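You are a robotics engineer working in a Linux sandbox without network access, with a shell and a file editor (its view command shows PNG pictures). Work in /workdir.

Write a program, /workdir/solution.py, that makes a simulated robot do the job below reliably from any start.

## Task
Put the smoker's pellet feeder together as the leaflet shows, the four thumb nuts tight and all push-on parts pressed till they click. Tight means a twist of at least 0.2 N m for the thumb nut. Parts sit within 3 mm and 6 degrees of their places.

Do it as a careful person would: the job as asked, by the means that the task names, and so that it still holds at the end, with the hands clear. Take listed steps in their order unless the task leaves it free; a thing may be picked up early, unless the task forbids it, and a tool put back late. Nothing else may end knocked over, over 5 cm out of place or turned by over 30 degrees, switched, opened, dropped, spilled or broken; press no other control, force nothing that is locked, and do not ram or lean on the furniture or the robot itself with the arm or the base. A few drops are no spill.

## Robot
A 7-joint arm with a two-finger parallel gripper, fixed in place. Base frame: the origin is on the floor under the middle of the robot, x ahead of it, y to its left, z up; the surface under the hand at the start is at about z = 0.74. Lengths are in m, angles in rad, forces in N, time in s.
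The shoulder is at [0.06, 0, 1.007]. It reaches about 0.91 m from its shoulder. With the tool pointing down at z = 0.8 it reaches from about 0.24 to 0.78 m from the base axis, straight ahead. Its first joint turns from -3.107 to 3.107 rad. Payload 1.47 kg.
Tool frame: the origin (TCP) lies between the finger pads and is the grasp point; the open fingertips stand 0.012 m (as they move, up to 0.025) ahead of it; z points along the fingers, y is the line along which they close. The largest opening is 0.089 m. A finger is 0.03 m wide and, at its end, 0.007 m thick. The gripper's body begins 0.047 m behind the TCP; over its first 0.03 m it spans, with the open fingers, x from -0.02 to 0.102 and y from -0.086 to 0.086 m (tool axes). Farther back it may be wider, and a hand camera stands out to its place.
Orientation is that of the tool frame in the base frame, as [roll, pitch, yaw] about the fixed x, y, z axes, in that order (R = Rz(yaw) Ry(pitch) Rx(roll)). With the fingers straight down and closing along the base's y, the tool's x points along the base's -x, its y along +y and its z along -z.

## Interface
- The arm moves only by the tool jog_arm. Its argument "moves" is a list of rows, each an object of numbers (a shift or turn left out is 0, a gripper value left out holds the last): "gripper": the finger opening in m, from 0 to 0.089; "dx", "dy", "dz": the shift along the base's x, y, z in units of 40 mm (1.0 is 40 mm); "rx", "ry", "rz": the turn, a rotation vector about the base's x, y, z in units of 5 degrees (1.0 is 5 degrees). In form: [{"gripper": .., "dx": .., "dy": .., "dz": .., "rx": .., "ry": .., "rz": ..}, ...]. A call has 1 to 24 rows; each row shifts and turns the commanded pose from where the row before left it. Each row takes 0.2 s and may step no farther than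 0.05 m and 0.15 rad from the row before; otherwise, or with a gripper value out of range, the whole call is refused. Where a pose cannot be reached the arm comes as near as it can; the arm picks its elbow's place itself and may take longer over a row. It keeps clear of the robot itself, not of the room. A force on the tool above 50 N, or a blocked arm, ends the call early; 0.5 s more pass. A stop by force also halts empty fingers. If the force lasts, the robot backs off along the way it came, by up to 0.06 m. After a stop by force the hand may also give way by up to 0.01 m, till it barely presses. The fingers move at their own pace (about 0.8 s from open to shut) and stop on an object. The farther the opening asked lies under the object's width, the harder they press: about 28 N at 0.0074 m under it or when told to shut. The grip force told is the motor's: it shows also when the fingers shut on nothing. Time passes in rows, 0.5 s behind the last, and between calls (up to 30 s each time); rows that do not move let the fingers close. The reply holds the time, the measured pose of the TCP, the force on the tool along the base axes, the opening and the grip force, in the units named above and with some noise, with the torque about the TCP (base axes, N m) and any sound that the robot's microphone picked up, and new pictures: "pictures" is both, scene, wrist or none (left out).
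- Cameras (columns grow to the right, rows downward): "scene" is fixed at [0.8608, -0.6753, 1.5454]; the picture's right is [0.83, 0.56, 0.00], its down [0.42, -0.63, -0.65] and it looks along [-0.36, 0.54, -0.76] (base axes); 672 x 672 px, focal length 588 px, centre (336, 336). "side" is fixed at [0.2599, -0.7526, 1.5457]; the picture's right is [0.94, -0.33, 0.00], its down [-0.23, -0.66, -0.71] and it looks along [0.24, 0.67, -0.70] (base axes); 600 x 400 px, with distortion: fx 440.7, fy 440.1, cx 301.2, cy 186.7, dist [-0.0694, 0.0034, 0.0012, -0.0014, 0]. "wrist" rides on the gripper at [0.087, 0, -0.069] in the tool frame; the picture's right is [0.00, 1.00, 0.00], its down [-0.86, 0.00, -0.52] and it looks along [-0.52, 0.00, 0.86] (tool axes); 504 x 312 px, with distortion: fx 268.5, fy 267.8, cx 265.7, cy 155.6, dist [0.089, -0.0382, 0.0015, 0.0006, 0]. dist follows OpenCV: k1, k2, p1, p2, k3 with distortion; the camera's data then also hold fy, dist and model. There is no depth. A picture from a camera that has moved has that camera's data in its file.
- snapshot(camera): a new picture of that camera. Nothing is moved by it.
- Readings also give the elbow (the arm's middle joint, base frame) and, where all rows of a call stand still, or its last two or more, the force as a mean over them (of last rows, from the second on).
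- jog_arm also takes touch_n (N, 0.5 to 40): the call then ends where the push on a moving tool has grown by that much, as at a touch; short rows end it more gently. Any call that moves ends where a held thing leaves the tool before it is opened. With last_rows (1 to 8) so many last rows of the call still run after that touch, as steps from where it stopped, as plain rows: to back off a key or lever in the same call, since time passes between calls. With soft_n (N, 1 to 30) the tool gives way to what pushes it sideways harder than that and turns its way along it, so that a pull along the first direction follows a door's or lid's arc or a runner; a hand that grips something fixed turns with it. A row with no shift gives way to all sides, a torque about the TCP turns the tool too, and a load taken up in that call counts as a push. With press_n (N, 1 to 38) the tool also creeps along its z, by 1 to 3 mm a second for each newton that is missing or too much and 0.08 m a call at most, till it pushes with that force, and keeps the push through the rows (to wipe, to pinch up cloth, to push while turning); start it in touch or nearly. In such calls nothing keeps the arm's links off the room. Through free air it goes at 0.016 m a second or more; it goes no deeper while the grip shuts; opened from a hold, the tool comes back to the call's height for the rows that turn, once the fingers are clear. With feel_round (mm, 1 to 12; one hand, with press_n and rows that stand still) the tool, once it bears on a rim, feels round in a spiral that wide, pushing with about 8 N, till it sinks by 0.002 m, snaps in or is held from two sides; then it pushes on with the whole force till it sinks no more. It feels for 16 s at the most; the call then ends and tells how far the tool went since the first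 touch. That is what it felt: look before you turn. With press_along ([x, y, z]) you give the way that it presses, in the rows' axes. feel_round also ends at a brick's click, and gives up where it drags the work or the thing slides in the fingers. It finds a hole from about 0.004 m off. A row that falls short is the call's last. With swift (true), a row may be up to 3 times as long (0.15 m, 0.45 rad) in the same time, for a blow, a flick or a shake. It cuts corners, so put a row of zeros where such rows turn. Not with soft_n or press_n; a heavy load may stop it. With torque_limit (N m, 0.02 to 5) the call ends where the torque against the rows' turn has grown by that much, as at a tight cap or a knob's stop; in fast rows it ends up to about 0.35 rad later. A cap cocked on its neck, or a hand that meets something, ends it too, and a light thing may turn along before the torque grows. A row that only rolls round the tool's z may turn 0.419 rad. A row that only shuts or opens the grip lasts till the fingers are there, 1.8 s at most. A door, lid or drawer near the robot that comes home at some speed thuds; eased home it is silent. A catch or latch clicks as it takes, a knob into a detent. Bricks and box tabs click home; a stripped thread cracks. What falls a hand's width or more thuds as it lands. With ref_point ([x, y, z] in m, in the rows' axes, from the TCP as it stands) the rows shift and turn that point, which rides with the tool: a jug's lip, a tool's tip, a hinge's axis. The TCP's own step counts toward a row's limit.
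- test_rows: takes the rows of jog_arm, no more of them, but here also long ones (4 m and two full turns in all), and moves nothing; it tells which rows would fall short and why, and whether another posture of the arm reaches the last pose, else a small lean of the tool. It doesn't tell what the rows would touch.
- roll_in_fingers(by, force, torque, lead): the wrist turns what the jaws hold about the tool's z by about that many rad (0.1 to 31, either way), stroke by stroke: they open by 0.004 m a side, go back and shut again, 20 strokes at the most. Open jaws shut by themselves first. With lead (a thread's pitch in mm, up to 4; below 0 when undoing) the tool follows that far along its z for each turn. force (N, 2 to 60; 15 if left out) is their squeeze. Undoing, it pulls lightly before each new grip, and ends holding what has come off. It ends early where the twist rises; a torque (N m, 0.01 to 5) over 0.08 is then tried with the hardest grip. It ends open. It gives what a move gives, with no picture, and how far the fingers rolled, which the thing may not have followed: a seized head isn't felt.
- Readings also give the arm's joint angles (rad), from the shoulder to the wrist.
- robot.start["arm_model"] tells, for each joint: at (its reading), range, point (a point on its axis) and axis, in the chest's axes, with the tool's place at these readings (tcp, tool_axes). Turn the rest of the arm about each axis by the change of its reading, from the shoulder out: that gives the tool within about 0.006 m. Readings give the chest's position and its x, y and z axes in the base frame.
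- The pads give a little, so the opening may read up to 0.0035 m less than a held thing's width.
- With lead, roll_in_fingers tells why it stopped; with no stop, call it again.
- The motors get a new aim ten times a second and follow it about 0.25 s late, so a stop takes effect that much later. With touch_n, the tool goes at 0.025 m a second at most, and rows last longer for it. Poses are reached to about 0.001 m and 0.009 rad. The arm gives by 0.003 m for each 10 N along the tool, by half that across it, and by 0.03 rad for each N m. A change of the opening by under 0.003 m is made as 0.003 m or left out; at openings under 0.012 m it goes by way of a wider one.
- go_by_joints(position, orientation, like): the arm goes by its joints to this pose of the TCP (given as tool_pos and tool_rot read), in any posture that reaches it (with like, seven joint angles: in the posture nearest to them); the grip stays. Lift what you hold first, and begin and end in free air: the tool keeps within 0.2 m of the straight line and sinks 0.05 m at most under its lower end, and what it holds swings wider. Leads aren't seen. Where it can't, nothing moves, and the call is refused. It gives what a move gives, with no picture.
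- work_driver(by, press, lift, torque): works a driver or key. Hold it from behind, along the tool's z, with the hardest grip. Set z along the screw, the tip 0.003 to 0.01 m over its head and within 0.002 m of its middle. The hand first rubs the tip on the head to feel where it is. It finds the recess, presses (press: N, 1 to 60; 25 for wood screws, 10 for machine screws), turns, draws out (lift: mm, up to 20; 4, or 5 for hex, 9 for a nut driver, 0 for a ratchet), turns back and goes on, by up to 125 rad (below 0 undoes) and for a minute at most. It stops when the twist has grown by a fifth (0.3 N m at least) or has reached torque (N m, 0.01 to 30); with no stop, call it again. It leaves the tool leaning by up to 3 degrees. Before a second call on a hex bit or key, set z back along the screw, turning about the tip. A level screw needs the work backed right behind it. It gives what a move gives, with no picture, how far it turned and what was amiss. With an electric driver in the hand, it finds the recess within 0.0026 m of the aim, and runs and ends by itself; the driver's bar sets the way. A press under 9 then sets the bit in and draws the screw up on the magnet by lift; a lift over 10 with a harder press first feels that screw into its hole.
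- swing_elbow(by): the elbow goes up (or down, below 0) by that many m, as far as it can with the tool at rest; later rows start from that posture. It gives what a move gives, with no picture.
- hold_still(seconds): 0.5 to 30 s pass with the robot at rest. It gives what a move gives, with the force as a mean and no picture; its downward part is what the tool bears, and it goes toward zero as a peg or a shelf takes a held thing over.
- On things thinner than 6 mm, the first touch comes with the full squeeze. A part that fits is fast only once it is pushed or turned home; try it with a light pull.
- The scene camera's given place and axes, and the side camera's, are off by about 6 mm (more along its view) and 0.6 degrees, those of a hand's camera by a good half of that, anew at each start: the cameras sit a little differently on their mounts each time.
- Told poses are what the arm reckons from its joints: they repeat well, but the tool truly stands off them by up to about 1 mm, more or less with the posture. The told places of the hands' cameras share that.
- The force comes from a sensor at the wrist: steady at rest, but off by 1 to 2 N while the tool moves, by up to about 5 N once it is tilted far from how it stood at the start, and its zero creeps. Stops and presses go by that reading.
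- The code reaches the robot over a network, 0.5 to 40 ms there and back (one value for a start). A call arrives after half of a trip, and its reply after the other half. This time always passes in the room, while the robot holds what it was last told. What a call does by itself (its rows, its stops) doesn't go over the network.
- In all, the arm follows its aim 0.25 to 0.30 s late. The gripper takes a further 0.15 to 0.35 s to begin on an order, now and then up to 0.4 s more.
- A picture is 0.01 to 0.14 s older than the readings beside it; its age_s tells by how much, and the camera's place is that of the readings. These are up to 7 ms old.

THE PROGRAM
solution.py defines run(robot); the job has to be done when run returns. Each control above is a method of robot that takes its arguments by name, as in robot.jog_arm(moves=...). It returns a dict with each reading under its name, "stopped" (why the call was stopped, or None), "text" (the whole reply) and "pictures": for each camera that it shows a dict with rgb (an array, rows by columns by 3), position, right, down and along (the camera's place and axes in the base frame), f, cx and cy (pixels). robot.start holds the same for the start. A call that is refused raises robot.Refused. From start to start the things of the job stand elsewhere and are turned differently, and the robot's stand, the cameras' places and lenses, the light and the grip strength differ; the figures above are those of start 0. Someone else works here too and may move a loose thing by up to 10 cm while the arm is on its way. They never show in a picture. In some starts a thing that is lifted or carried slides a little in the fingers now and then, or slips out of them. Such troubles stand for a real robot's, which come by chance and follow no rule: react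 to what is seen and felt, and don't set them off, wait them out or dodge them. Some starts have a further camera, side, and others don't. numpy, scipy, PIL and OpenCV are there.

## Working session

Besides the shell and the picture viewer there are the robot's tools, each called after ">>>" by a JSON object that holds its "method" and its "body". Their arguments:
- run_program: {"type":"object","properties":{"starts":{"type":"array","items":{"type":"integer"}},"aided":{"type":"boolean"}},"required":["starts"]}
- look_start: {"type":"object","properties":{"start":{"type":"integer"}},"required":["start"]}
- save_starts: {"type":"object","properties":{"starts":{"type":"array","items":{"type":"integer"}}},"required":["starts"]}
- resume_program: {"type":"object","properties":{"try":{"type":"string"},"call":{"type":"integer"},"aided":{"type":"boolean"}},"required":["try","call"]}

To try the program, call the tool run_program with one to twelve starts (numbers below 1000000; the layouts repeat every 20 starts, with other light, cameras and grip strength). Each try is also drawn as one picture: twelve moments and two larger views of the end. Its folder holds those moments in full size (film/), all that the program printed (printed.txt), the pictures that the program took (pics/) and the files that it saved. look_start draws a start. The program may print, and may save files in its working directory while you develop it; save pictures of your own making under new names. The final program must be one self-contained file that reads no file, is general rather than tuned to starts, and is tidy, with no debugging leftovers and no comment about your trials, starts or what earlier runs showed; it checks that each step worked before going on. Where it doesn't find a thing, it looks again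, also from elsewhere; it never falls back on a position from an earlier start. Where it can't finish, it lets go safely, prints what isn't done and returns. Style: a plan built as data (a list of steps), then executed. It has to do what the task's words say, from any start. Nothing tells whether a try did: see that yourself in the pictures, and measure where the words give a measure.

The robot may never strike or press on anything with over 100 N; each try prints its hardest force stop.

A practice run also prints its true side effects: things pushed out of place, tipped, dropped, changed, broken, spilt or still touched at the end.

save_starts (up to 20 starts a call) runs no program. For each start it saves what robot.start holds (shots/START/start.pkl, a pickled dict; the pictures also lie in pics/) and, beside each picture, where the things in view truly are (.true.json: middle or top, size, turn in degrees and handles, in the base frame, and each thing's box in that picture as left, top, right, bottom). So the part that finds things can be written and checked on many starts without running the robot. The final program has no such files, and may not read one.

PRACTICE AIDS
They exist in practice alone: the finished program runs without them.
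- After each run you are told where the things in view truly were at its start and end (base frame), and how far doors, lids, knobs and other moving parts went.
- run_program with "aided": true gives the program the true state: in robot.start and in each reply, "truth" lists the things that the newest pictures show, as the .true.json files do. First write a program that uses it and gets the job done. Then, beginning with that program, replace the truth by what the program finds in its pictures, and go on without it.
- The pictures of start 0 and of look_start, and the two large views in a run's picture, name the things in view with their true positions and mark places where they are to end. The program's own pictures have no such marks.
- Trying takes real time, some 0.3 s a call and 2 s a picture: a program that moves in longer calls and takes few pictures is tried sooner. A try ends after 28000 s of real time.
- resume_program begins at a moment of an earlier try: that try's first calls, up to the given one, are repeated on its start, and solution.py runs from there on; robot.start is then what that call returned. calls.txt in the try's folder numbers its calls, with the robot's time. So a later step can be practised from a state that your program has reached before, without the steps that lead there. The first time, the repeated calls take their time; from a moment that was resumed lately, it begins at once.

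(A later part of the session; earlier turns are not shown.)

```bash
cd /workdir; wc -l src/*.py dev/*.py | tail -50; cat dev/build.sh; cat src/a_geometry.py src/b_parts.py
```

```text
   173 src/a_geometry.py
   180 src/b_parts.py
   259 src/c_vision.py
   179 src/d_search.py
   149 src/e_planning.py
   143 src/f_arm.py
   546 src/g_job.py
    48 dev/bundle.py
    28 dev/cam.py
  1637 dev/core.py
    68 dev/debug.py
    39 dev/drop.py
    27 dev/fitbase.py
    57 dev/fitparts.py
     3 dev/g.py
   101 dev/geo.py
    16 dev/leaf.py
    58 dev/lib0.py
   115 dev/lib1.py
    13 dev/mont.py
    23 dev/paints.py
  1560 dev/solution_020.py
    10 dev/t1.py
    17 dev/t10.py
    11 dev/t11.py
    15 dev/t12.py
    36 dev/t13.py
    28 dev/t14.py
    33 dev/t15.py
    18 dev/t16.py
    23 dev/t17.py
    15 dev/t18.py
    11 dev/t2.py
    20 dev/t3.py
    14 dev/t4.py
    14 dev/t5.py
    19 dev/t6.py
     9 dev/t7.py
    23 dev/t8.py
    14 dev/t9.py
    14 dev/t9b.py
    67 dev/tl.py
     8 dev/v.py
     9 dev/v2.py
  5850 total
#!/bin/bash
# build.sh: dev/core.py only; build.sh dev: solution.py with the log; build.sh final: plain solution.py
cd /workdir/src; python3 - <<'P'
import glob
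open('/workdir/dev/core.py','w').write('\n\n\n'.join(open(f).read().strip('\n') for f in sorted(glob.glob('[a-y]_*.py')))+'\n')
P
[ "$1" = dev ] && cat /workdir/dev/core.py /workdir/dev/debug.py > /workdir/solution.py
[ "$1" = final ] && cp /workdir/dev/core.py /workdir/solution.py
[ "$1" = drop ] && cat /workdir/dev/core.py /workdir/dev/debug.py /workdir/dev/drop.py > /workdir/solution.py
true
"""Assembles the smoker's pellet feeder in the order of its leaflet.

Everything is found in pictures of the wrist camera, by matching models of the parts to edges
and colours. Lengths are in mm and angles in degrees; a pose is a 4x4 matrix.
"""
import itertools
from dataclasses import dataclass, field
from functools import cached_property

import cv2
import numpy as np
from numpy.lib.stride_tricks import sliding_window_view
from scipy.spatial import ConvexHull
from scipy.spatial.transform import Rotation

norm, inv = np.linalg.norm, np.linalg.inv
UP = np.array([0.0, 0.0, 1.0])


# ---------------------------------------------------------------- poses

def pose(at=(0, 0, 0), turn=(0, 0, 0)):
    """The pose with this origin and this rotation vector."""
    T = np.eye(4)
    T[:3, :3] = Rotation.from_rotvec(turn, degrees=True).as_matrix()
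    T[:3, 3] = at
    return T


def spin(angle):
    return pose(turn=(0, 0, angle))


def screwed(by, pitch):
    return pose((0, 0, by), (0, 0, 360 * by / pitch))


def apply(T, points):
    return np.asarray(points) @ T[:3, :3].T + T[:3, 3]


def shifted(T, by):
    T = T.copy()
    T[:3, 3] += by
    return T


def turned(T, turn, about):
    return pose(about, turn) @ shifted(T, -np.asarray(about))


def turn_between(A, B):
    return Rotation.from_matrix(B[:3, :3] @ A[:3, :3].T).as_rotvec(degrees=True)


def angle_between(a, b):
    return np.degrees(np.arctan2(norm(np.cross(a, b)), a @ b))


def lean_of(T):
    return angle_between(T[:3, 2], UP)


def heading(v):
    return np.degrees(np.arctan2(v[1], v[0]))


def unit(v):
    return v / (norm(v, axis=-1, keepdims=True) + 1e-12)


# ---------------------------------------------------------------- shapes
# A solid is a stack of rings of points: an array of rings by points by 3.

def lathe(profile, at=(0, 0)):
    sides = int(np.clip(2 * round(max(r for r, _ in profile) * 0.6), 12, 32))
    a = (np.arange(sides) + 0.5) * 2 * np.pi / sides
    return np.array([np.c_[at[0] + r * np.cos(a), at[1] + r * np.sin(a), np.full(sides, z)]
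                     for r, z in profile])


def rod(radius, z, at=(0, 0)):
    return lathe([(0, z[0]), (radius, z[0]), (radius, z[1]), (0, z[1])], at)


def tube(inner, outer, z, at=(0, 0)):
    return lathe([(inner, z[0]), (outer, z[0]), (outer, z[1]), (inner, z[1]), (inner, z[0])], at)


def box(x, y, z):
    rim = np.array([(x[0], y[0]), (x[1], y[0]), (x[1], y[1]), (x[0], y[1])], float)
    middle = np.tile(rim.mean(0), (4, 1))
    return np.array([np.c_[ring, np.full(4, h)]
                     for ring, h in ((middle, z[0]), (rim, z[0]), (rim, z[1]), (middle, z[1]))])


def bar(section, x):
    """A section in y and z, drawn out along x."""
    return np.array([np.c_[np.full(len(section), end), np.array(section, float)] for end in x])


def flight(inner, outer, z, pitch):
    """A right-handed helical blade that begins on the x axis."""
    section = [(inner, 0, -1.2), (outer, 0, -1.2), (outer, 0, 1.2), (inner, 0, 1.2)]
    return np.array([apply(screwed(h - z[0], pitch), section) + z[0] * UP
                     for h in np.linspace(*z, 91)])


def spokes(solid, count, first=0):
    return [apply(spin(first + 360 * k / count), solid) for k in range(count)]


class Shape:
    """A mesh of coloured solids, with its edges and with points strewn over its skin."""

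    def __init__(self, grain=3.0, **solids):
        points, quads, paints = [], [], []
        for paint, group in solids.items():
            for solid in group:
                rings, sides = solid.shape[:2]
                i = np.arange(rings * sides).reshape(rings, sides) + sum(map(len, points))
                j = np.roll(i, -1, axis=1)
                points.append(solid.reshape(-1, 3))
                quads.append(np.stack([i[:-1], j[:-1], j[1:], i[1:]], -1).reshape(-1, 4))
                paints += [list(PAINTS).index(paint)] * len(quads[-1])
        self.points, self.quads = np.vstack(points), np.vstack(quads)
        corners = self.points[self.quads]
        normals = np.cross(corners[:, 2] - corners[:, 0], corners[:, 3] - corners[:, 1])
        self.normals = unit(normals)
        triangles = np.vstack([corners[:, [0, 1, 2]], corners[:, [0, 2, 3]]])
        areas = norm(np.cross(*(triangles[:, 1:] - triangles[:, :1]).swapaxes(0, 1)), axis=1) / 2
        self.triangles = triangles[areas > 1e-3]
        self.find_edges()

        chance = np.random.default_rng(0)
        pick = chance.choice(len(areas), int(areas.sum() / grain ** 2), p=areas / areas.sum())
        self.skin = np.einsum("ij,ijk->ik", chance.dirichlet((1, 1, 1), len(pick)), triangles[pick])
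        self.skin_paints = np.tile(paints, 2)[pick]
        self.skin_normals = self.normals[pick % len(self.quads)]
        along = np.vstack([np.linspace(a, b, 2 + int(norm(b - a) / grain))
                           for a, b in self.points[self.edges[self.sharp]]])
        cloud = np.vstack([along, self.skin])
        self.cloud = cloud[np.unique(np.round(cloud / grain), axis=0, return_index=True)[1]]
        self.middle = self.skin.mean(0)
        self.radius = norm(self.points - self.middle, axis=1).max()

    def find_edges(self):
        faces = {}
        for face, quad in enumerate(self.quads):
            for a, b in zip(quad, np.roll(quad, -1)):
                if norm(self.points[a] - self.points[b]) > 1e-3:
                    faces.setdefault((min(a, b), max(a, b)), []).append(face)
        self.edges = np.array(list(faces))
        self.sides = left, right = np.array([(f[0], f[-1]) for f in faces.values()]).T
        self.sharp = (left == right) | ((self.normals[left] * self.normals[right]).sum(1) < 0.8)

    def steadiness(self):
        """How far it can lean from upright and still fall back on its foot."""
        foot = self.points[self.points[:, 2] < self.points[:, 2].min() + 0.5] - self.middle
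        return np.degrees(np.arctan2(-ConvexHull(foot[:, :2]).equations[:, 2].max(), -foot[0, 2]))

    def rests(self, period):
        """The poses in which it is likely to come to rest on a level, one of each sort."""
        planes = ConvexHull(self.points - self.middle).equations
        feet = planes[:, :3] * -planes[:, 3:]
        planes = planes[(feet @ planes[:, :3].T + planes[:, 3] < 0.05).all(1)]
        rests, downs = [], []
        for *down, depth in planes[np.argsort(-planes[:, 3])]:
            if depth > planes[:, 3].max() - 16 and all(other @ down < 0.92 for other in downs):
                T = pose(turn=Rotation.align_vectors([-UP], [down])[0].as_rotvec(degrees=True))
                rests.append(shifted(T, -apply(T, self.points)[:, 2].min() * UP))
                downs += [apply(spin(turn), down) for turn in range(0, 360, period or 15)]
        return rests
# ---------------------------------------------------------------- the parts

# Mean and spread of a paint's brightness, redness and yellowness, as logarithms of their
# ratios to those of the table.
PAINTS = {
    "wood": ((0.0, 0.0, 0.0), (0.3, 0.04, 0.06)),
    "dark": ((-0.55, -0.12, -0.23), (0.3, 0.04, 0.06)),
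    "iron": ((-0.75, -0.03, -0.1), (0.25, 0.04, 0.06)),
    "steel": ((0.0, -0.12, -0.2), (0.4, 0.05, 0.07)),
    "white": ((0.25, -0.1, -0.17), (0.3, 0.04, 0.06)),
    "red": ((-0.55, 0.45, -0.15), (0.35, 0.15, 0.08)),
    "orange": ((-0.25, 0.33, 0.2), (0.35, 0.1, 0.14)),
    "brass": ((-0.2, 0.08, 0.47), (0.4, 0.08, 0.2)),
    "green": ((-0.5, -0.3, 0.05), (0.35, 0.12, 0.06)),
    "blue": ((-0.55, -0.2, -0.3), (0.35, 0.08, 0.08)),
}
BOTH = (-1, 1)


@dataclass
class Grip:
    """Where the pads take a part."""
    at: tuple               # a point between the pads
    width: float
    depth: float            # how far the fingertips reach past that point
    across: float = None    # direction of the width about the part's z; None where it is round
    cost: float = 0.0


@dataclass(eq=False)
class Kind:
    name: str
    shape: Shape
    period: float = 360     # it looks alike after this turn about its z; 0 if it is round
    grips: tuple = ()
    stand: np.ndarray = field(default_factory=pose)     # its pose over the table as laid out
    twins: tuple = ()       # motions after which it looks nearly the same

    @cached_property
    def rests(self):
        return self.shape.rests(0 if self is AUGER else self.period)


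HOUSING = Kind("housing", Shape(
    grain=5,
    dark=[box((-169.7, 169.7), (-71.7, 71.7), (0, 9.2)),
          tube(30.5, 34, (9.2, 16.2), (-128, 0)),
          box((43, 61), (-5.6, 5.6), (9.2, 67)),
          *[box((43, 61), (5.6 * s, 20 * s), (9.2, 78)) for s in BOTH],
          *[box((-90, -80), (6 * s, 9 * s), (60, 76.5)) for s in BOTH]],
    steel=[tube(5.2, 11, (9.2, 43), (-152, 54)),
           bar([(-20.5, 66), (-19.5, 59), (-13, 50), (-4, 47), (4, 47), (13, 50), (19.5, 59),
                (20.5, 66), (0, 55)], (-95, 43)),
           *[box((-78, 43), (19 * s, 47 * s), (67.5, 68)) for s in BOTH],
           *[rod(2.9, (68, 83.5), (-58, 36 * s)) for s in BOTH],
           *[rod(2.9, (9.2, 25.3), (128, 58 * s)) for s in BOTH],
           *[rod(1.9, (78, 85), (52, 13.5 * s)) for s in BOTH]],
    white=[box((-60, 40), (-68, -51.7), (9.2, 9.4))]))
LEAFLET = Kind("leaflet", Shape(grain=10, white=[
    bar([(0, 4), (150, 264)], (-210, 210)), bar([(0, 3), (205, 3)], (-210, 210))]))
BOARD = Kind("board", Shape(grain=6, wood=[
    box((-60, 60), (-95, 95), (0, 12)), tube(5.5, 11, (12, 30), (0, 60))]))
CRADLE = Kind("cradle", Shape(grain=5, wood=[
    box((-90, 90), (-24, 24), (0, 8)),
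    *[box((x - 4, x + 4), (6 * s, 16 * s), (8, 31)) for x in (-78, 65) for s in BOTH]]))

POT = Kind("fire pot", Shape(
    steel=[lathe([(0, 0), (30, 0), (30, 42), (27.8, 42), (27.8, 3), (0, 3)])]),
    0, [Grip((0, 0, 31), 60, 9)])
IGNITER = Kind("igniter", Shape(
    grain=2, white=[rod(8, (30, 53.5))], steel=[rod(5, (0, 30))]),
    0, [Grip((0, 0, 45), 16, 9)], pose((0, 0, 12)))
GRATE = Kind("burn grate", Shape(
    iron=[tube(20.6, 26, (0, 8)), rod(6, (0, 57)), *spokes(box((6, 20.6), (-2, 2), (0, 8)), 8)]),
    45, [Grip((0, 0, 50), 12, 9), Grip((0, 0, 35), 12, 9, cost=10)])
AUGER = Kind("auger", Shape(steel=[
    rod(5, (-83.5, 83.5)), rod(9, (43.1, 46.3)), apply(spin(5), flight(5, 16.1, (-65, 43), 21.6))]),
    360, [Grip((0, 0, -2.5), 32, 3), *[Grip((0, 0, 66 * s), 10, 5, cost=50) for s in BOTH]],
    pose((0, 0, 29), (0, 90, 0)),
    [screwed(by, 21.6) @ flip for by in np.arange(-30.6, 31, 1.8)
     for flip in (pose(), spin(5) @ pose((0, 0, -22), (180, 0, 0)) @ spin(-5))])
CAP = Kind("bearing cap", Shape(
    grain=2, white=[box((-9, 9), (-20, 20), (0, 18))],
    dark=[lathe([(2.4, 18.1), (0, 18.1)], (0, 13.5 * s)) for s in BOTH]),
    180, [Grip((0, 0, 9), 40, 6, 90), Grip((0, 0, 9), 18, 6, 0, cost=5)])
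COVER = Kind("trough cover", Shape(grain=4, red=[
    bar([(-47, 0), (-47, 2), (-22.3, 2), (-22.3, 26.5), (22.3, 26.5), (22.3, 2), (47, 2), (47, 0),
         (20.3, 0), (20.3, 24.5), (-20.3, 24.5), (-20.3, 0)], (-58, 58)),
    tube(16.3, 20, (26.5, 37.5), (32, 0)),
    *[lathe([(3.8, 2.1), (0, 2.1)], (-40, 36 * s)) for s in BOTH]]),
    360, [Grip((0, 0, 17), 45, 9, 90),
          *[Grip((32, 0, 35), 40, 7.5, a, cost=15 + abs(a) / 3) for a in (0, -15, 15)]])
NUT = Kind("thumb nut", Shape(
    grain=2, brass=[lathe([(0, 0), (7, 0), (7, 27), (13, 27), (13, 37.3), (0, 37.3)])]),
    0, [Grip((0, 0, 33), 26, 5)], pose((0, 0, 12)))
MOTOR = Kind("gear motor", Shape(
    grain=4, blue=[box((-24, 24), (-21, 21), (3.5, 78))],
    steel=[box((-25, 25), (-70, 70), (0, 3.5)),
           lathe([(21, 78), (21, 104), (28, 104), (28, 108), (25, 108), (25, 110), (0, 110)]),
           rod(2.9, (110, 125.5)), apply(pose((0, 0, 63), (0, -90, 0)), rod(5, (24, 46.3)))],
    dark=[lathe([(3.6, 3.6), (0, 3.6)], (0, 58 * s)) for s in BOTH]),
    360, [Grip((0, 0, 106), 56, 10), Grip((0, 0, 62), 43, 10, 90, cost=30)])
CLIP = Kind("coupling clip", Shape(grain=2, orange=[
    bar([(-11, 0), (-11, 13), (-7.2, 20), (7.2, 20), (11, 13), (11, 0), (5.7, 0), (5.7, 13.3),
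         (-5.7, 13.3), (-5.7, 0)], (-16, 16))]),
    180, [Grip((0, 0, 9), 22, 6, 90), Grip((0, 0, 10), 32, 6, 0, cost=20)])
FAN = Kind("cooling fan", Shape(grain=2, white=[
    rod(7, (0, 19.5)), *spokes(bar([(-3.8, 2.1), (3.8, 7.1)], (6, 22.6)), 6)]),
    60, [Grip((0, 0, 15), 14, 5), *[Grip((0, 0, 4.6), 45, 4, a, cost=30) for a in (0, 60, 120)]])
COWL = Kind("fan cowl", Shape(green=[
    tube(25.2, 28, (0, 32)), *spokes(box((0, 25.2), (-1.5, 1.5), (29, 32)), 6)]),
    60, [Grip((0, 0, 18), 56, 11)])
THROAT = Kind("feed throat", Shape(steel=[
    lathe([(12.8, 0), (15, 0), (15, 8), (19.2, 8), (29, 36), (29, 52), (27.1, 52), (27.1, 36),
           (23, 36), (12.8, 8), (12.8, 0)])]),
    0, [Grip((0, 0, 44), 58, 9)])
GUARD = Kind("finger guard", Shape(grain=2, brass=[
    tube(21.9, 25.6, (0, 4.7)), rod(6.5, (0, 33)),
    *spokes(box((6, 22), (-1.5, 1.5), (0.7, 4)), 6)]),
    60, [Grip((0, 0, 26), 13, 6), Grip((0, 0, 2.4), 51, 4, cost=30)])


@dataclass(eq=False)
class Thing:
    kind: Kind
    pose: np.ndarray
    score: float = 0.0
    place: np.ndarray = None    # once it is fitted: where it belongs, in the housing's frame

    @property
    def shape(self):
        return self.kind.shape

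    @property
    def middle(self):
        return apply(self.pose, self.shape.middle)

    @property
    def foot(self):
        return apply(self.pose, self.shape.points)[:, 2].min()

    @property
    def top(self):
        return apply(self.pose, self.shape.points)[:, 2].max()

    @property
    def lean(self):
        """How far its axis leans from the way that it does when laid out."""
        return abs(lean_of(self.pose) - lean_of(self.kind.stand))

    @property
    def plumb(self):
        return self.lean < 4

    def at(self, T):
        return Thing(self.kind, T)


# ---------------------------------------------------------------- the hand

def fingertip(opening):
    """How far the fingertips stand ahead of the TCP; they swing on links."""
    return np.sqrt(55 ** 2 - (opening / 2 - 9) ** 2) - 30


def hand_boxes(opening):
    """Boxes round the hand in the tool frame: their low corners and their high corners."""
    half, tip = opening / 2, fingertip(opening)
    finger = [((-15, 15), (half, half + 8), (tip - 18, tip)),
              ((-15, 15), (half, half + 16), (tip - 42, tip - 18)),
              ((-17, 17), (half - 2, half + 34), (-47, tip - 42))]
    boxes = finger + [(x, (-y[1], -y[0]), z) for x, y, z in finger] + [
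        ((-20, 28), (-half - 45, half + 45), (-77, -47)),
        ((-38, 38), (-60, 60), (-140, -77)),
        ((28, 105), (-17, 17), (-120, -48)),
        ((-62, -30), (-25, 25), (-155, -95)),
        ((-46, 46), (-46, 46), (-250, -140))]
    return np.array(boxes, float).transpose(2, 0, 1)
```

```bash
cd /workdir; cat src/c_vision.py src/d_search.py
```

```text
# ---------------------------------------------------------------- vision

DIRECTIONS = 8          # edge directions that are told apart
UNSEEN = 0.3            # what a point scores where the picture doesn't show it
# How far a pose may be off along and about x, y and z:
SLIDE = np.array([20, 20, 0, 0, 0, 20.0])       # of a thing that stands on a known level
FREE = np.array([20, 20, 4, 5, 5, 20.0])        # of one that has fallen


class Camera:
    """The wrist camera: its lens, its pose in the tool frame, and how it sees the table."""

    def __init__(self, picture, tool):
        self.focal = np.array([picture["f"], picture.get("fy", picture["f"])])
        self.centre = np.array([picture["cx"], picture["cy"]])
        self.dist = np.array(picture.get("dist", [0] * 5), float)
        axes = np.array([picture["right"], picture["down"], picture["along"]]).T
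        told = pose(np.array(picture["position"]) * 1000,
                    Rotation.from_matrix(axes).as_rotvec(degrees=True))
        self.mount = inv(tool) @ told
        self.table_tone = np.zeros(3)


class View:
    """One picture, with the pose and the opening of the hand that took it."""

    def __init__(self, camera, rgb, tool, opening):
        self.camera, self.tool, self.opening = camera, tool, opening
        self.rgb = rgb.astype(np.float32)
        self.size = np.array(rgb.shape[1::-1])
        soft = np.log(cv2.GaussianBlur(self.rgb, (0, 0), 0.7) + 15)
        self.tone = np.dstack([soft.mean(2), soft[..., 0] - soft[..., 1],
                               soft[..., 1] - soft[..., 2]])
        gx, gy = (cv2.Sobel(soft, cv2.CV_32F, *d) / 8 for d in ((1, 0), (0, 1)))
        self.grain = np.dstack([(gx * gx - gy * gy).sum(2), (2 * gx * gy).sum(2)])
        self.maps = None
        self.changed = np.zeros(rgb.shape[:2], np.float32)     # 1 where it is known to differ
        self.carried = []       # what the hand holds; it hides things as the fingers do

    @property
    def pose(self):
        return self.tool @ self.camera.mount

    def project(self, points):
        q = apply(inv(self.pose), points)
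        x, y = (q[..., i] / np.maximum(q[..., 2], 1.0) for i in (0, 1))
        r2 = np.minimum(x * x + y * y, 2.0)
        k1, k2, p1, p2, k3 = self.camera.dist
        g = 1 + r2 * (k1 + r2 * (k2 + r2 * k3))
        bent = np.stack([x * g + 2 * p1 * x * y + p2 * (r2 + 2 * x * x),
                         y * g + 2 * p2 * x * y + p1 * (r2 + 2 * y * y)], -1)
        return bent * self.camera.focal + self.camera.centre

    def on_level(self, pixels, z):
        """The points at height z that these pixels show."""
        flat = (np.asarray(pixels, float) - self.camera.centre) / self.camera.focal
        rays = cv2.undistortPoints(flat.reshape(-1, 1, 2), np.eye(3), self.camera.dist)
        rays = np.c_[rays[:, 0], np.ones(len(rays))] @ self.pose[:3, :3].T
        eye = self.pose[:3, 3]
        points = eye + rays * ((z - eye[2]) / np.minimum(rays[:, 2:], -0.05))
        return points.reshape(flat.shape[:-1] + (3,))

    def frames(self, points, border=4):
        pixels = self.project(points)
        return ((pixels > border) & (pixels < self.size - 1 - border)).all(-1)

    def size_of(self, length, at):
        return length * self.camera.focal[0] / norm(at - self.pose[:3, 3])

    def merit(self, point):
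        """1 for a point in the middle of the picture, less toward its border."""
        return 1 - 0.6 * (np.abs(2 * self.project(point) / self.size - 1) ** 2).max()

    def behind_fingers(self, points):
        low, high = (corner[:6] for corner in hand_boxes(self.opening))
        eye = self.camera.mount[:3, 3]
        rays = (apply(inv(self.tool), points) - eye)[:, None] + 1e-9
        a, b = (low - 1.5 - eye) / rays, (high + 1.5 - eye) / rays
        enters, leaves = np.minimum(a, b).max(2), np.maximum(a, b).min(2)
        return ((enters < leaves) & (enters < 1) & (leaves > 0)).any(1)

    def shows(self, points, things):
        """Which points are in the picture, hidden neither by the fingers nor by these things."""
        shown = self.frames(points) & ~self.behind_fingers(points)
        eye = self.pose[:3, 3]
        for thing in (*things, *self.carried):
            rays = points - eye
            past = norm(np.cross(unit(rays), thing.middle - eye), axis=1)
            near = np.flatnonzero(shown & (past < thing.shape.radius))
            if len(near):
                corners = apply(thing.pose, thing.shape.triangles) - eye
                shown[near] = ~pierces(rays[near], corners)
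        return shown

    def outline(self, thing, others=(), step=2.0):
        """Points on the thing's visible edges, their pixels and the edges' normals there."""
        shape = thing.shape
        eye = apply(inv(thing.pose), self.pose[:3, 3])
        facing = (shape.normals * (shape.points[shape.quads[:, 0]] - eye)).sum(1) < 0
        drawn = shape.sharp | (facing[shape.sides[0]] != facing[shape.sides[1]])
        a, b = apply(thing.pose, shape.points[shape.edges[drawn].T])
        lengths = np.minimum(norm(self.project(b) - self.project(a), axis=1), 600) / step
        ends = np.cumsum(lengths)
        marks = np.arange(0.5, ends[-1])
        k = np.searchsorted(ends, marks)
        along = b[k] - a[k]
        points = a[k] + along * ((ends[k] - marks) / lengths[k])[:, None]
        shown = self.shows(points, [thing, *others])
        points, along = points[shown], along[shown]
        pixels = self.project(points)
        tangents = unit(self.project(points + 1e-3 * along) - pixels)
        return points, pixels, tangents[:, ::-1] * (-1, 1)

    def edge_offsets(self, pixels, normals, reach):
        """How far along each normal the picture has an edge, and how clear that edge is."""
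        s = np.arange(-reach - 1, reach + 1.01, 0.5)
        profile = 0
        for aside in (-1, 0, 1):
            origin = pixels + aside * normals[:, ::-1] * (1, -1)
            grid = (origin[:, None] + normals[:, None] * s[:, None]).astype(np.float32)
            profile += cv2.remap(self.rgb, grid, None, cv2.INTER_CUBIC,
                                 borderMode=cv2.BORDER_REPLICATE) / 3
        slope = norm(profile[:, 2:] - profile[:, :-2], axis=2)
        before, here, after, s = slope[:, :-2], slope[:, 1:-1], slope[:, 2:], s[2:-2]
        merit = ((here >= after) & (here > before)) * np.minimum(here, 25)
        best = np.arange(len(pixels)), (merit * np.exp(-0.5 * (s / reach / 0.6) ** 2)).argmax(1)
        a, b, c = before[best], here[best], after[best]
        offsets = s[best[1]] + 0.25 * np.clip((a - c) / (a - 2 * b + c - 1e-9), -1, 1)
        return offsets, np.clip((merit[best] - 4) / 16, 0, 1)

    def evidence(self):
        """Maps from 0 to 1: one of edges for each direction, then one for each paint."""
        if self.maps is None:
            maps = []
            for angle in np.arange(DIRECTIONS) * 2 * np.pi / DIRECTIONS:
                power = np.maximum(self.grain @ np.float32([np.cos(angle), np.sin(angle)]), 0)
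                maps.append(power / (power + 0.06 ** 2))
            tone = self.tone - self.camera.table_tone
            likes = [np.exp(-0.5 * (((tone - mean) / spread) ** 2).sum(2) / 2)
                     for mean, spread in PAINTS.values()]
            maps += [like / (like + likes[0] + 0.1) for like in likes]
            self.maps = np.float32(maps)
            glare = (self.rgb[..., :2] > 240).all(2) & (self.rgb[..., 2] > 215)
            for paint in ("brass", "steel"):
                self.maps[DIRECTIONS + list(PAINTS).index(paint), glare] = 0.7
            self.maps[:, self.finger_mask()] = UNSEEN
        return self.maps

    def compare(self, earlier, z):
        """Notes where the picture differs from an earlier one that was taken from here."""
        pixels, near = np.dstack(np.meshgrid(*map(np.arange, self.size))), np.ones((3, 3))
        tone = cv2.remap(earlier.tone, np.float32(earlier.project(self.on_level(pixels, z))), None,
                         cv2.INTER_LINEAR, borderMode=cv2.BORDER_REPLICATE)
        tone += np.median(self.tone - tone, axis=(0, 1))
        apart = np.maximum(self.tone - cv2.dilate(tone, near), cv2.erode(tone, near) - self.tone)
        apart = norm(apart.clip(0) / (0.25, 0.08, 0.1), axis=2)
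        self.changed = np.clip(2 * cv2.GaussianBlur(apart, (0, 0), 2) - 0.5, 0, 1)

    def change_at(self, thing):
        """The share of the thing's place in the picture that has changed."""
        pixels = self.project(apply(thing.pose, thing.shape.skin[:200]))
        return self.changed[tuple(np.int32(pixels.clip(0, self.size - 1)).T[::-1])].mean()

    def finger_mask(self):
        mask = np.zeros(self.size[::-1], np.uint8)
        for ends in hand_boxes(self.opening).transpose(1, 2, 0)[:6]:
            corners = self.project(apply(self.tool, list(itertools.product(*ends))))
            cv2.fillConvexPoly(mask, cv2.convexHull(np.int32(corners)), 1)
        return mask > 0

    def template(self, thing, others=()):
        """What the picture should show of a thing: rows of map, row and column, for its
        edges and for its paint."""
        _, pixels, normals = self.outline(thing, others)
        directions = np.round(np.arctan2(normals[:, 1], normals[:, 0]) / np.pi * DIRECTIONS)
        shape, eye = thing.shape, apply(inv(thing.pose), self.pose[:3, 3])
        # Faces that look up count most, since the sides are tinted by the table and in shade.
        weights = np.abs((shape.skin_normals * unit(shape.skin - eye)).sum(1)) * (
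            0.4 + 0.6 * np.abs(shape.skin_normals @ thing.pose[2, :3]))
        picks = np.flatnonzero(weights > np.arange(len(weights)) * 0.618 % 1)[:400]
        picks = picks[self.shows(apply(thing.pose, shape.skin[picks]), [thing, *others])]
        spots = self.project(apply(thing.pose, shape.skin[picks]))
        return [np.c_[maps, np.round(at[:, ::-1])].astype(int) for maps, at in (
            (directions % DIRECTIONS, pixels), (shape.skin_paints[picks] + DIRECTIONS, spots))]


def pierces(rays, corners):
    """Which rays from the origin pass through one of these triangles short of their ends."""
    walls = np.cross(corners, np.roll(corners, -1, axis=1))
    volume = (walls[:, 0] * corners[:, 2]).sum(1)
    walls = np.float32(walls * np.sign(volume)[:, None, None])
    a, b, c = (np.float32(rays) @ walls[:, i].T for i in range(3))
    short = np.float32(1 - 0.6 / norm(rays, axis=1, keepdims=True))
    return ((a > 0) & (b > 0) & (c > 0) & ((a + b + c) * short > np.abs(volume))).any(1)


def fit(things, views, spread, others=(), reaches=(4, 3, 2, 1.5), axes=np.eye(3), calibrate=False):
    """The motion that lays the edges of these things, as one body, on those in the views.

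    spread tells how far the body may be off along and about the axes. With calibrate, the
    camera's mount is corrected as well.
    """
    spread = np.r_[spread, np.array([5, 5, 5, 0.5, 0.5, 0.5]) * calibrate]
    pivot, motion, total = things[0].middle, np.eye(4), np.zeros(12)
    for reach in reaches:
        body = [thing.at(motion @ thing.pose) for thing in things]
        rows = []
        for view, thing in itertools.product(views, body):
            blockers = [other for other in (*body, *others) if other is not thing]
            points, pixels, normals = view.outline(thing, blockers)
            if len(points):
                pull = np.transpose([((view.project(points + 0.01 * e) - pixels) * normals).sum(1)
                                     for e in np.eye(3)]) / 0.01
                lever = np.radians(np.cross(points - pivot, pull))
                swing = np.radians(np.cross(points - view.pose[:3, 3], pull))
                rows.append(np.column_stack([
                    pull @ axes, lever @ axes, -pull @ view.pose[:3, :3],
                    -swing @ view.pose[:3, :3], *view.edge_offsets(pixels, normals, reach)]))
        if not rows:
            break
        rows = np.vstack(rows)
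        J, offsets, clear, step = rows[:, :12] * spread, rows[:, 12], rows[:, 13], np.zeros(12)
        for scale in (1, 0.5, 0.25, 0.25, 0.25):
            weights = clear / (1 + ((offsets - J @ step) / (reach * scale)) ** 2)
            step = np.linalg.solve(J.T @ (J * weights[:, None]) + np.eye(12),
                                   J.T @ (weights * offsets) - total)
        total += step
        step *= spread
        motion = shifted(turned(motion, axes @ step[3:6], pivot), axes @ step[:3])
        pivot = pivot + axes @ step[:3]
        if calibrate:
            views[0].camera.mount = views[0].camera.mount @ pose(step[6:9], step[9:])
    return motion


def likeness(thing, views, others=()):
    """How well the views show the thing's edges, and its paint, where it is taken to be."""
    edges, paint = [np.full(20, UNSEEN)], [np.full(10, UNSEEN)]
    for view in views:
        for values, rows in zip((edges, paint), view.template(thing, others)):
            values.append(view.evidence()[tuple(rows.T)])
    return np.array([np.concatenate(edges).mean(), np.concatenate(paint).mean()])


def slide(thing, view, reach, others=()):
    """The thing shifted over the table to where its template suits the view best."""
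    maps = np.pad(view.evidence(), [(0, 0), (reach, reach), (reach, reach)],
                  constant_values=UNSEEN)
    windows = sliding_window_view(maps, (2 * reach + 1,) * 2, axis=(1, 2))
    match = 1
    for rows in view.template(thing, others):
        rows = rows[::len(rows) // 200 + 1]
        match = match * (windows[tuple(rows.T)].sum(0) + 10 * UNSEEN) / (len(rows) + 10)
    by = np.array(np.unravel_index(match.argmax(), match.shape))[::-1] - reach
    middle = thing.middle
    by = view.on_level(view.project(middle) + by, middle[2]) - middle
    return Thing(thing.kind, shifted(thing.pose, by), float(np.sqrt(match.max())))


# ---------------------------------------------------------------- searching

CELL = 8        # of the grid in which footprints are compared
GREYS = {list(PAINTS).index(paint) for paint in ("dark", "iron", "steel", "white", "blue")}


def in_work_zone(place):
    return place[0] > 220 and abs(place[1]) < 620 and norm(place[:2]) < 1000


def footprint(thing):
    return set(map(tuple, np.round(apply(thing.pose, thing.shape.cloud)[:, :2] / CELL)))


def overlap(a, b):
    """Whether two things would take up the same place on the table."""
    cells = footprint(a), footprint(b)
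    return len(cells[0] & cells[1]) > 0.3 * min(map(len, cells))


def cloud_of(things):
    return np.vstack([np.zeros((0, 3))] + [apply(t.pose, t.shape.cloud) for t in things])


def seeds(sample, views, known, most):
    """Places where the views show a patch of the sample's paint and size that no known thing
    accounts for, each with the view that shows it best."""
    paints = set(sample.shape.skin_paints)
    akin = paints | GREYS if paints & GREYS else paints
    girth = np.sqrt(len(footprint(sample)) * CELL ** 2 / np.pi)
    found = []
    for view in views:
        unclaimed = np.ones(view.size[::-1], np.float32)
        for thing in known:
            if akin & set(thing.shape.skin_paints):
                outline = cv2.convexHull(np.int32(view.project(cloud_of([thing]))))
                cv2.fillConvexPoly(unclaimed, outline, 0)
                cv2.polylines(unclaimed, [outline], True, 0, 15 if thing.kind is LEAFLET else 3)
        clue = view.evidence()[np.array(list(paints)) + DIRECTIONS].max(0) ** 2
        clue = clue * np.maximum(unclaimed, view.changed) * ~view.finger_mask()
        size = view.size_of(girth, view.on_level(view.size / 2, sample.middle[2]))
        inner, outer = (cv2.GaussianBlur(clue, (0, 0), k * size, borderType=cv2.BORDER_CONSTANT)
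                        for k in (0.35, 1))
        clue = inner - 1.3 * outer
        for row, column in np.argwhere((clue == cv2.dilate(clue, np.ones((9, 9)))) & (clue > 0.02)):
            place = view.on_level((column, row), sample.middle[2])
            if in_work_zone(place):
                found.append((-clue[row, column] * view.merit(place), place, view))
    kept = []
    for _, place, view in sorted(found, key=lambda seed: seed[0]):
        if all(norm(place - other) > 0.7 * sample.shape.radius for other, _ in kept):
            kept.append((place, view))
    return kept[:most]


def rough_matches(thing, view, known, reach):
    """The thing, turned any way and shifted by up to reach, as it suits the view best; and if
    its ends differ, also the other way round."""
    def turn_and_slide(start, turns, pixels):
        return best_of(slide(start.at(turned(start.pose, turn * UP, start.middle)), view,
                             int(pixels + 3), known) for turn in turns)

    period = thing.kind.period if abs(thing.pose[2, 2]) > 0.998 else 360
    step, pixels = np.clip(900 / thing.shape.radius, 10, 15), view.size_of(reach, thing.middle)
    rough = [turn_and_slide(thing, np.arange(0, max(period, 1), step), pixels)]
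    if period == 360:
        rough.append(turn_and_slide(rough[0], [180], pixels / 2))
    for finer in (2, 4):
        rough = [turn_and_slide(thing, (0, -step / finer, step / finer), pixels / finer ** 2)
                 for thing in rough]
    return rough


def match_near(thing, view, views, known, reach):
    return best_of(polish(rough, views, known) for rough in rough_matches(thing, view, known, reach))


def polish(thing, views, others, spread=SLIDE, reaches=(4, 3, 2, 1.5)):
    """The thing fitted to the views that show it, with its score."""
    skin = apply(thing.pose, thing.shape.skin[:100])
    views = [view for view in views if view.frames(skin).mean() > 0.1]
    thing = thing.at(fit([thing], views, spread, others, reaches) @ thing.pose)
    edges, paint = likeness(thing, views, others)
    thing.score = edges ** 0.65 * paint ** 0.35
    return thing


def best_of(things):
    return max(things, key=lambda thing: thing.score, default=None)


def hunt(sample, views, known, most):
    """Where things that stand like the sample seem to be, the likeliest first."""
    found = []
    for place, view in seeds(sample, views, known, most):
        thing = sample.at(shifted(sample.pose, place - sample.middle))
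        for _ in range(3):      # a template holds only near the place that it was drawn for
            place = thing.middle
            thing = match_near(thing, view, views, known, 0.6 * sample.shape.radius)
            if norm(thing.middle - place) < 30:
                break
        if in_work_zone(thing.pose[:3, 3]):
            found.append(thing)
    kept, others = [], [thing for thing in known if thing.kind not in (BOARD, CRADLE)]
    for thing in sorted(found, key=lambda t: -t.score):
        if not any(overlap(thing, other) for other in kept + others):
            kept.append(thing)
    return kept


def grounded(thing, view, point, cloud, table):
    """The thing where the view has it in line with a point: on the table, or on the cloud."""
    pixel, height = view.project(point), thing.middle[2] - thing.foot
    for level in table + np.arange(140, -1, -4):
        place = view.on_level(pixel, level + height)
        ground = cloud[norm(cloud[:, :2] - place[:2], axis=1) < 4, 2].max(initial=table)
        if ground >= level:
            break
    place = view.on_level(pixel, min(ground, level + 4) + height)
    return thing.at(shifted(thing.pose, place - thing.middle))


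def hunt_fallen(kind, views, known, table):
    """Where a part seems to be that may lie on any side, on the table or on other things."""
    cloud, rests = cloud_of(known), [Thing(kind, shifted(T, table * UP)) for T in kind.rests]
    found = []
    for place, view in seeds(rests[0], views, known, 5):
        starts = [grounded(rest, view, place, cloud, table) for rest in rests]
        starts += [grounded(start, view, place, cloud[:0], table)
                   for start in starts if start.foot > table + 5]
        found.append(best_of(match_near(start, view, views, known, 0.6 * kind.shape.radius)
                             for start in starts))
    return [thing for thing in found
            if not any(other.kind in (LEAFLET, kind) and overlap(thing, other) for other in known)]


def best_alike(thing, motions, views, others):
    """The thing after that one of these motions which suits the views best."""
    return max((thing.at(thing.pose @ motion) for motion in motions),
               key=lambda moved: likeness(moved, views, others)[0])


def told_from_twins(thing, views, others):
    """The thing, or one of its twin poses if that clearly suits the views better."""
    if thing.kind.twins:
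        twin = polish(best_alike(thing, thing.kind.twins, views, others), views, others)
        if twin.score > thing.score + 0.015:
            return twin
    return thing


def identify(guess, views, known, table):
    """Of all the poses in which a part may lie or lean about there, the one that close views
    from several sides bear out best."""
    kind, cloud, skin = guess.kind, cloud_of(known), apply(guess.pose, guess.shape.skin[:100])
    view = max(views, key=lambda v: v.shows(skin, known).mean() + 0.1 * v.merit(guess.middle))
    leaning = [pose(turn=(lean, 0, 0)) for lean in (30, 60, 120, 150) if kind is not AUGER]
    lying, rough = [guess], [guess]
    for count, rest in enumerate(kind.rests + leaning):
        start = grounded(Thing(kind, rest), view, guess.middle, cloud, table)
        matches = rough_matches(start, view, known, 0.6 * kind.shape.radius)
        rough += matches
        lying += matches * (count < len(kind.rests))
    found = [polish(thing, views, known) for thing in lying]
    for thing in rough:
        ray = unit(apply(inv(thing.pose), view.pose[:3, 3]) - thing.shape.middle)
        thing = best_alike(thing, [pose(by * ray) for by in range(-20, 37, 4)], views, known)
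        found.append(polish(thing, views, known, FREE, (6, 4, 3, 2, 1.5)))
        found[-1].score -= 0.03
    globals()['FOUND_'] = found, len(lying)
    best = max(found, key=lambda thing: thing.score + 0.02 * thing.plumb)
    return told_from_twins(best, views, known)


def nearest_alike(thing, near):
    """Of the poses in which the thing looks the same, the one turned least from this one."""
    period = thing.kind.period or 0.25
    twist = heading((inv(thing.pose) @ near)[:3, 0])
    return thing.pose @ spin(period * round(twist / period))
```

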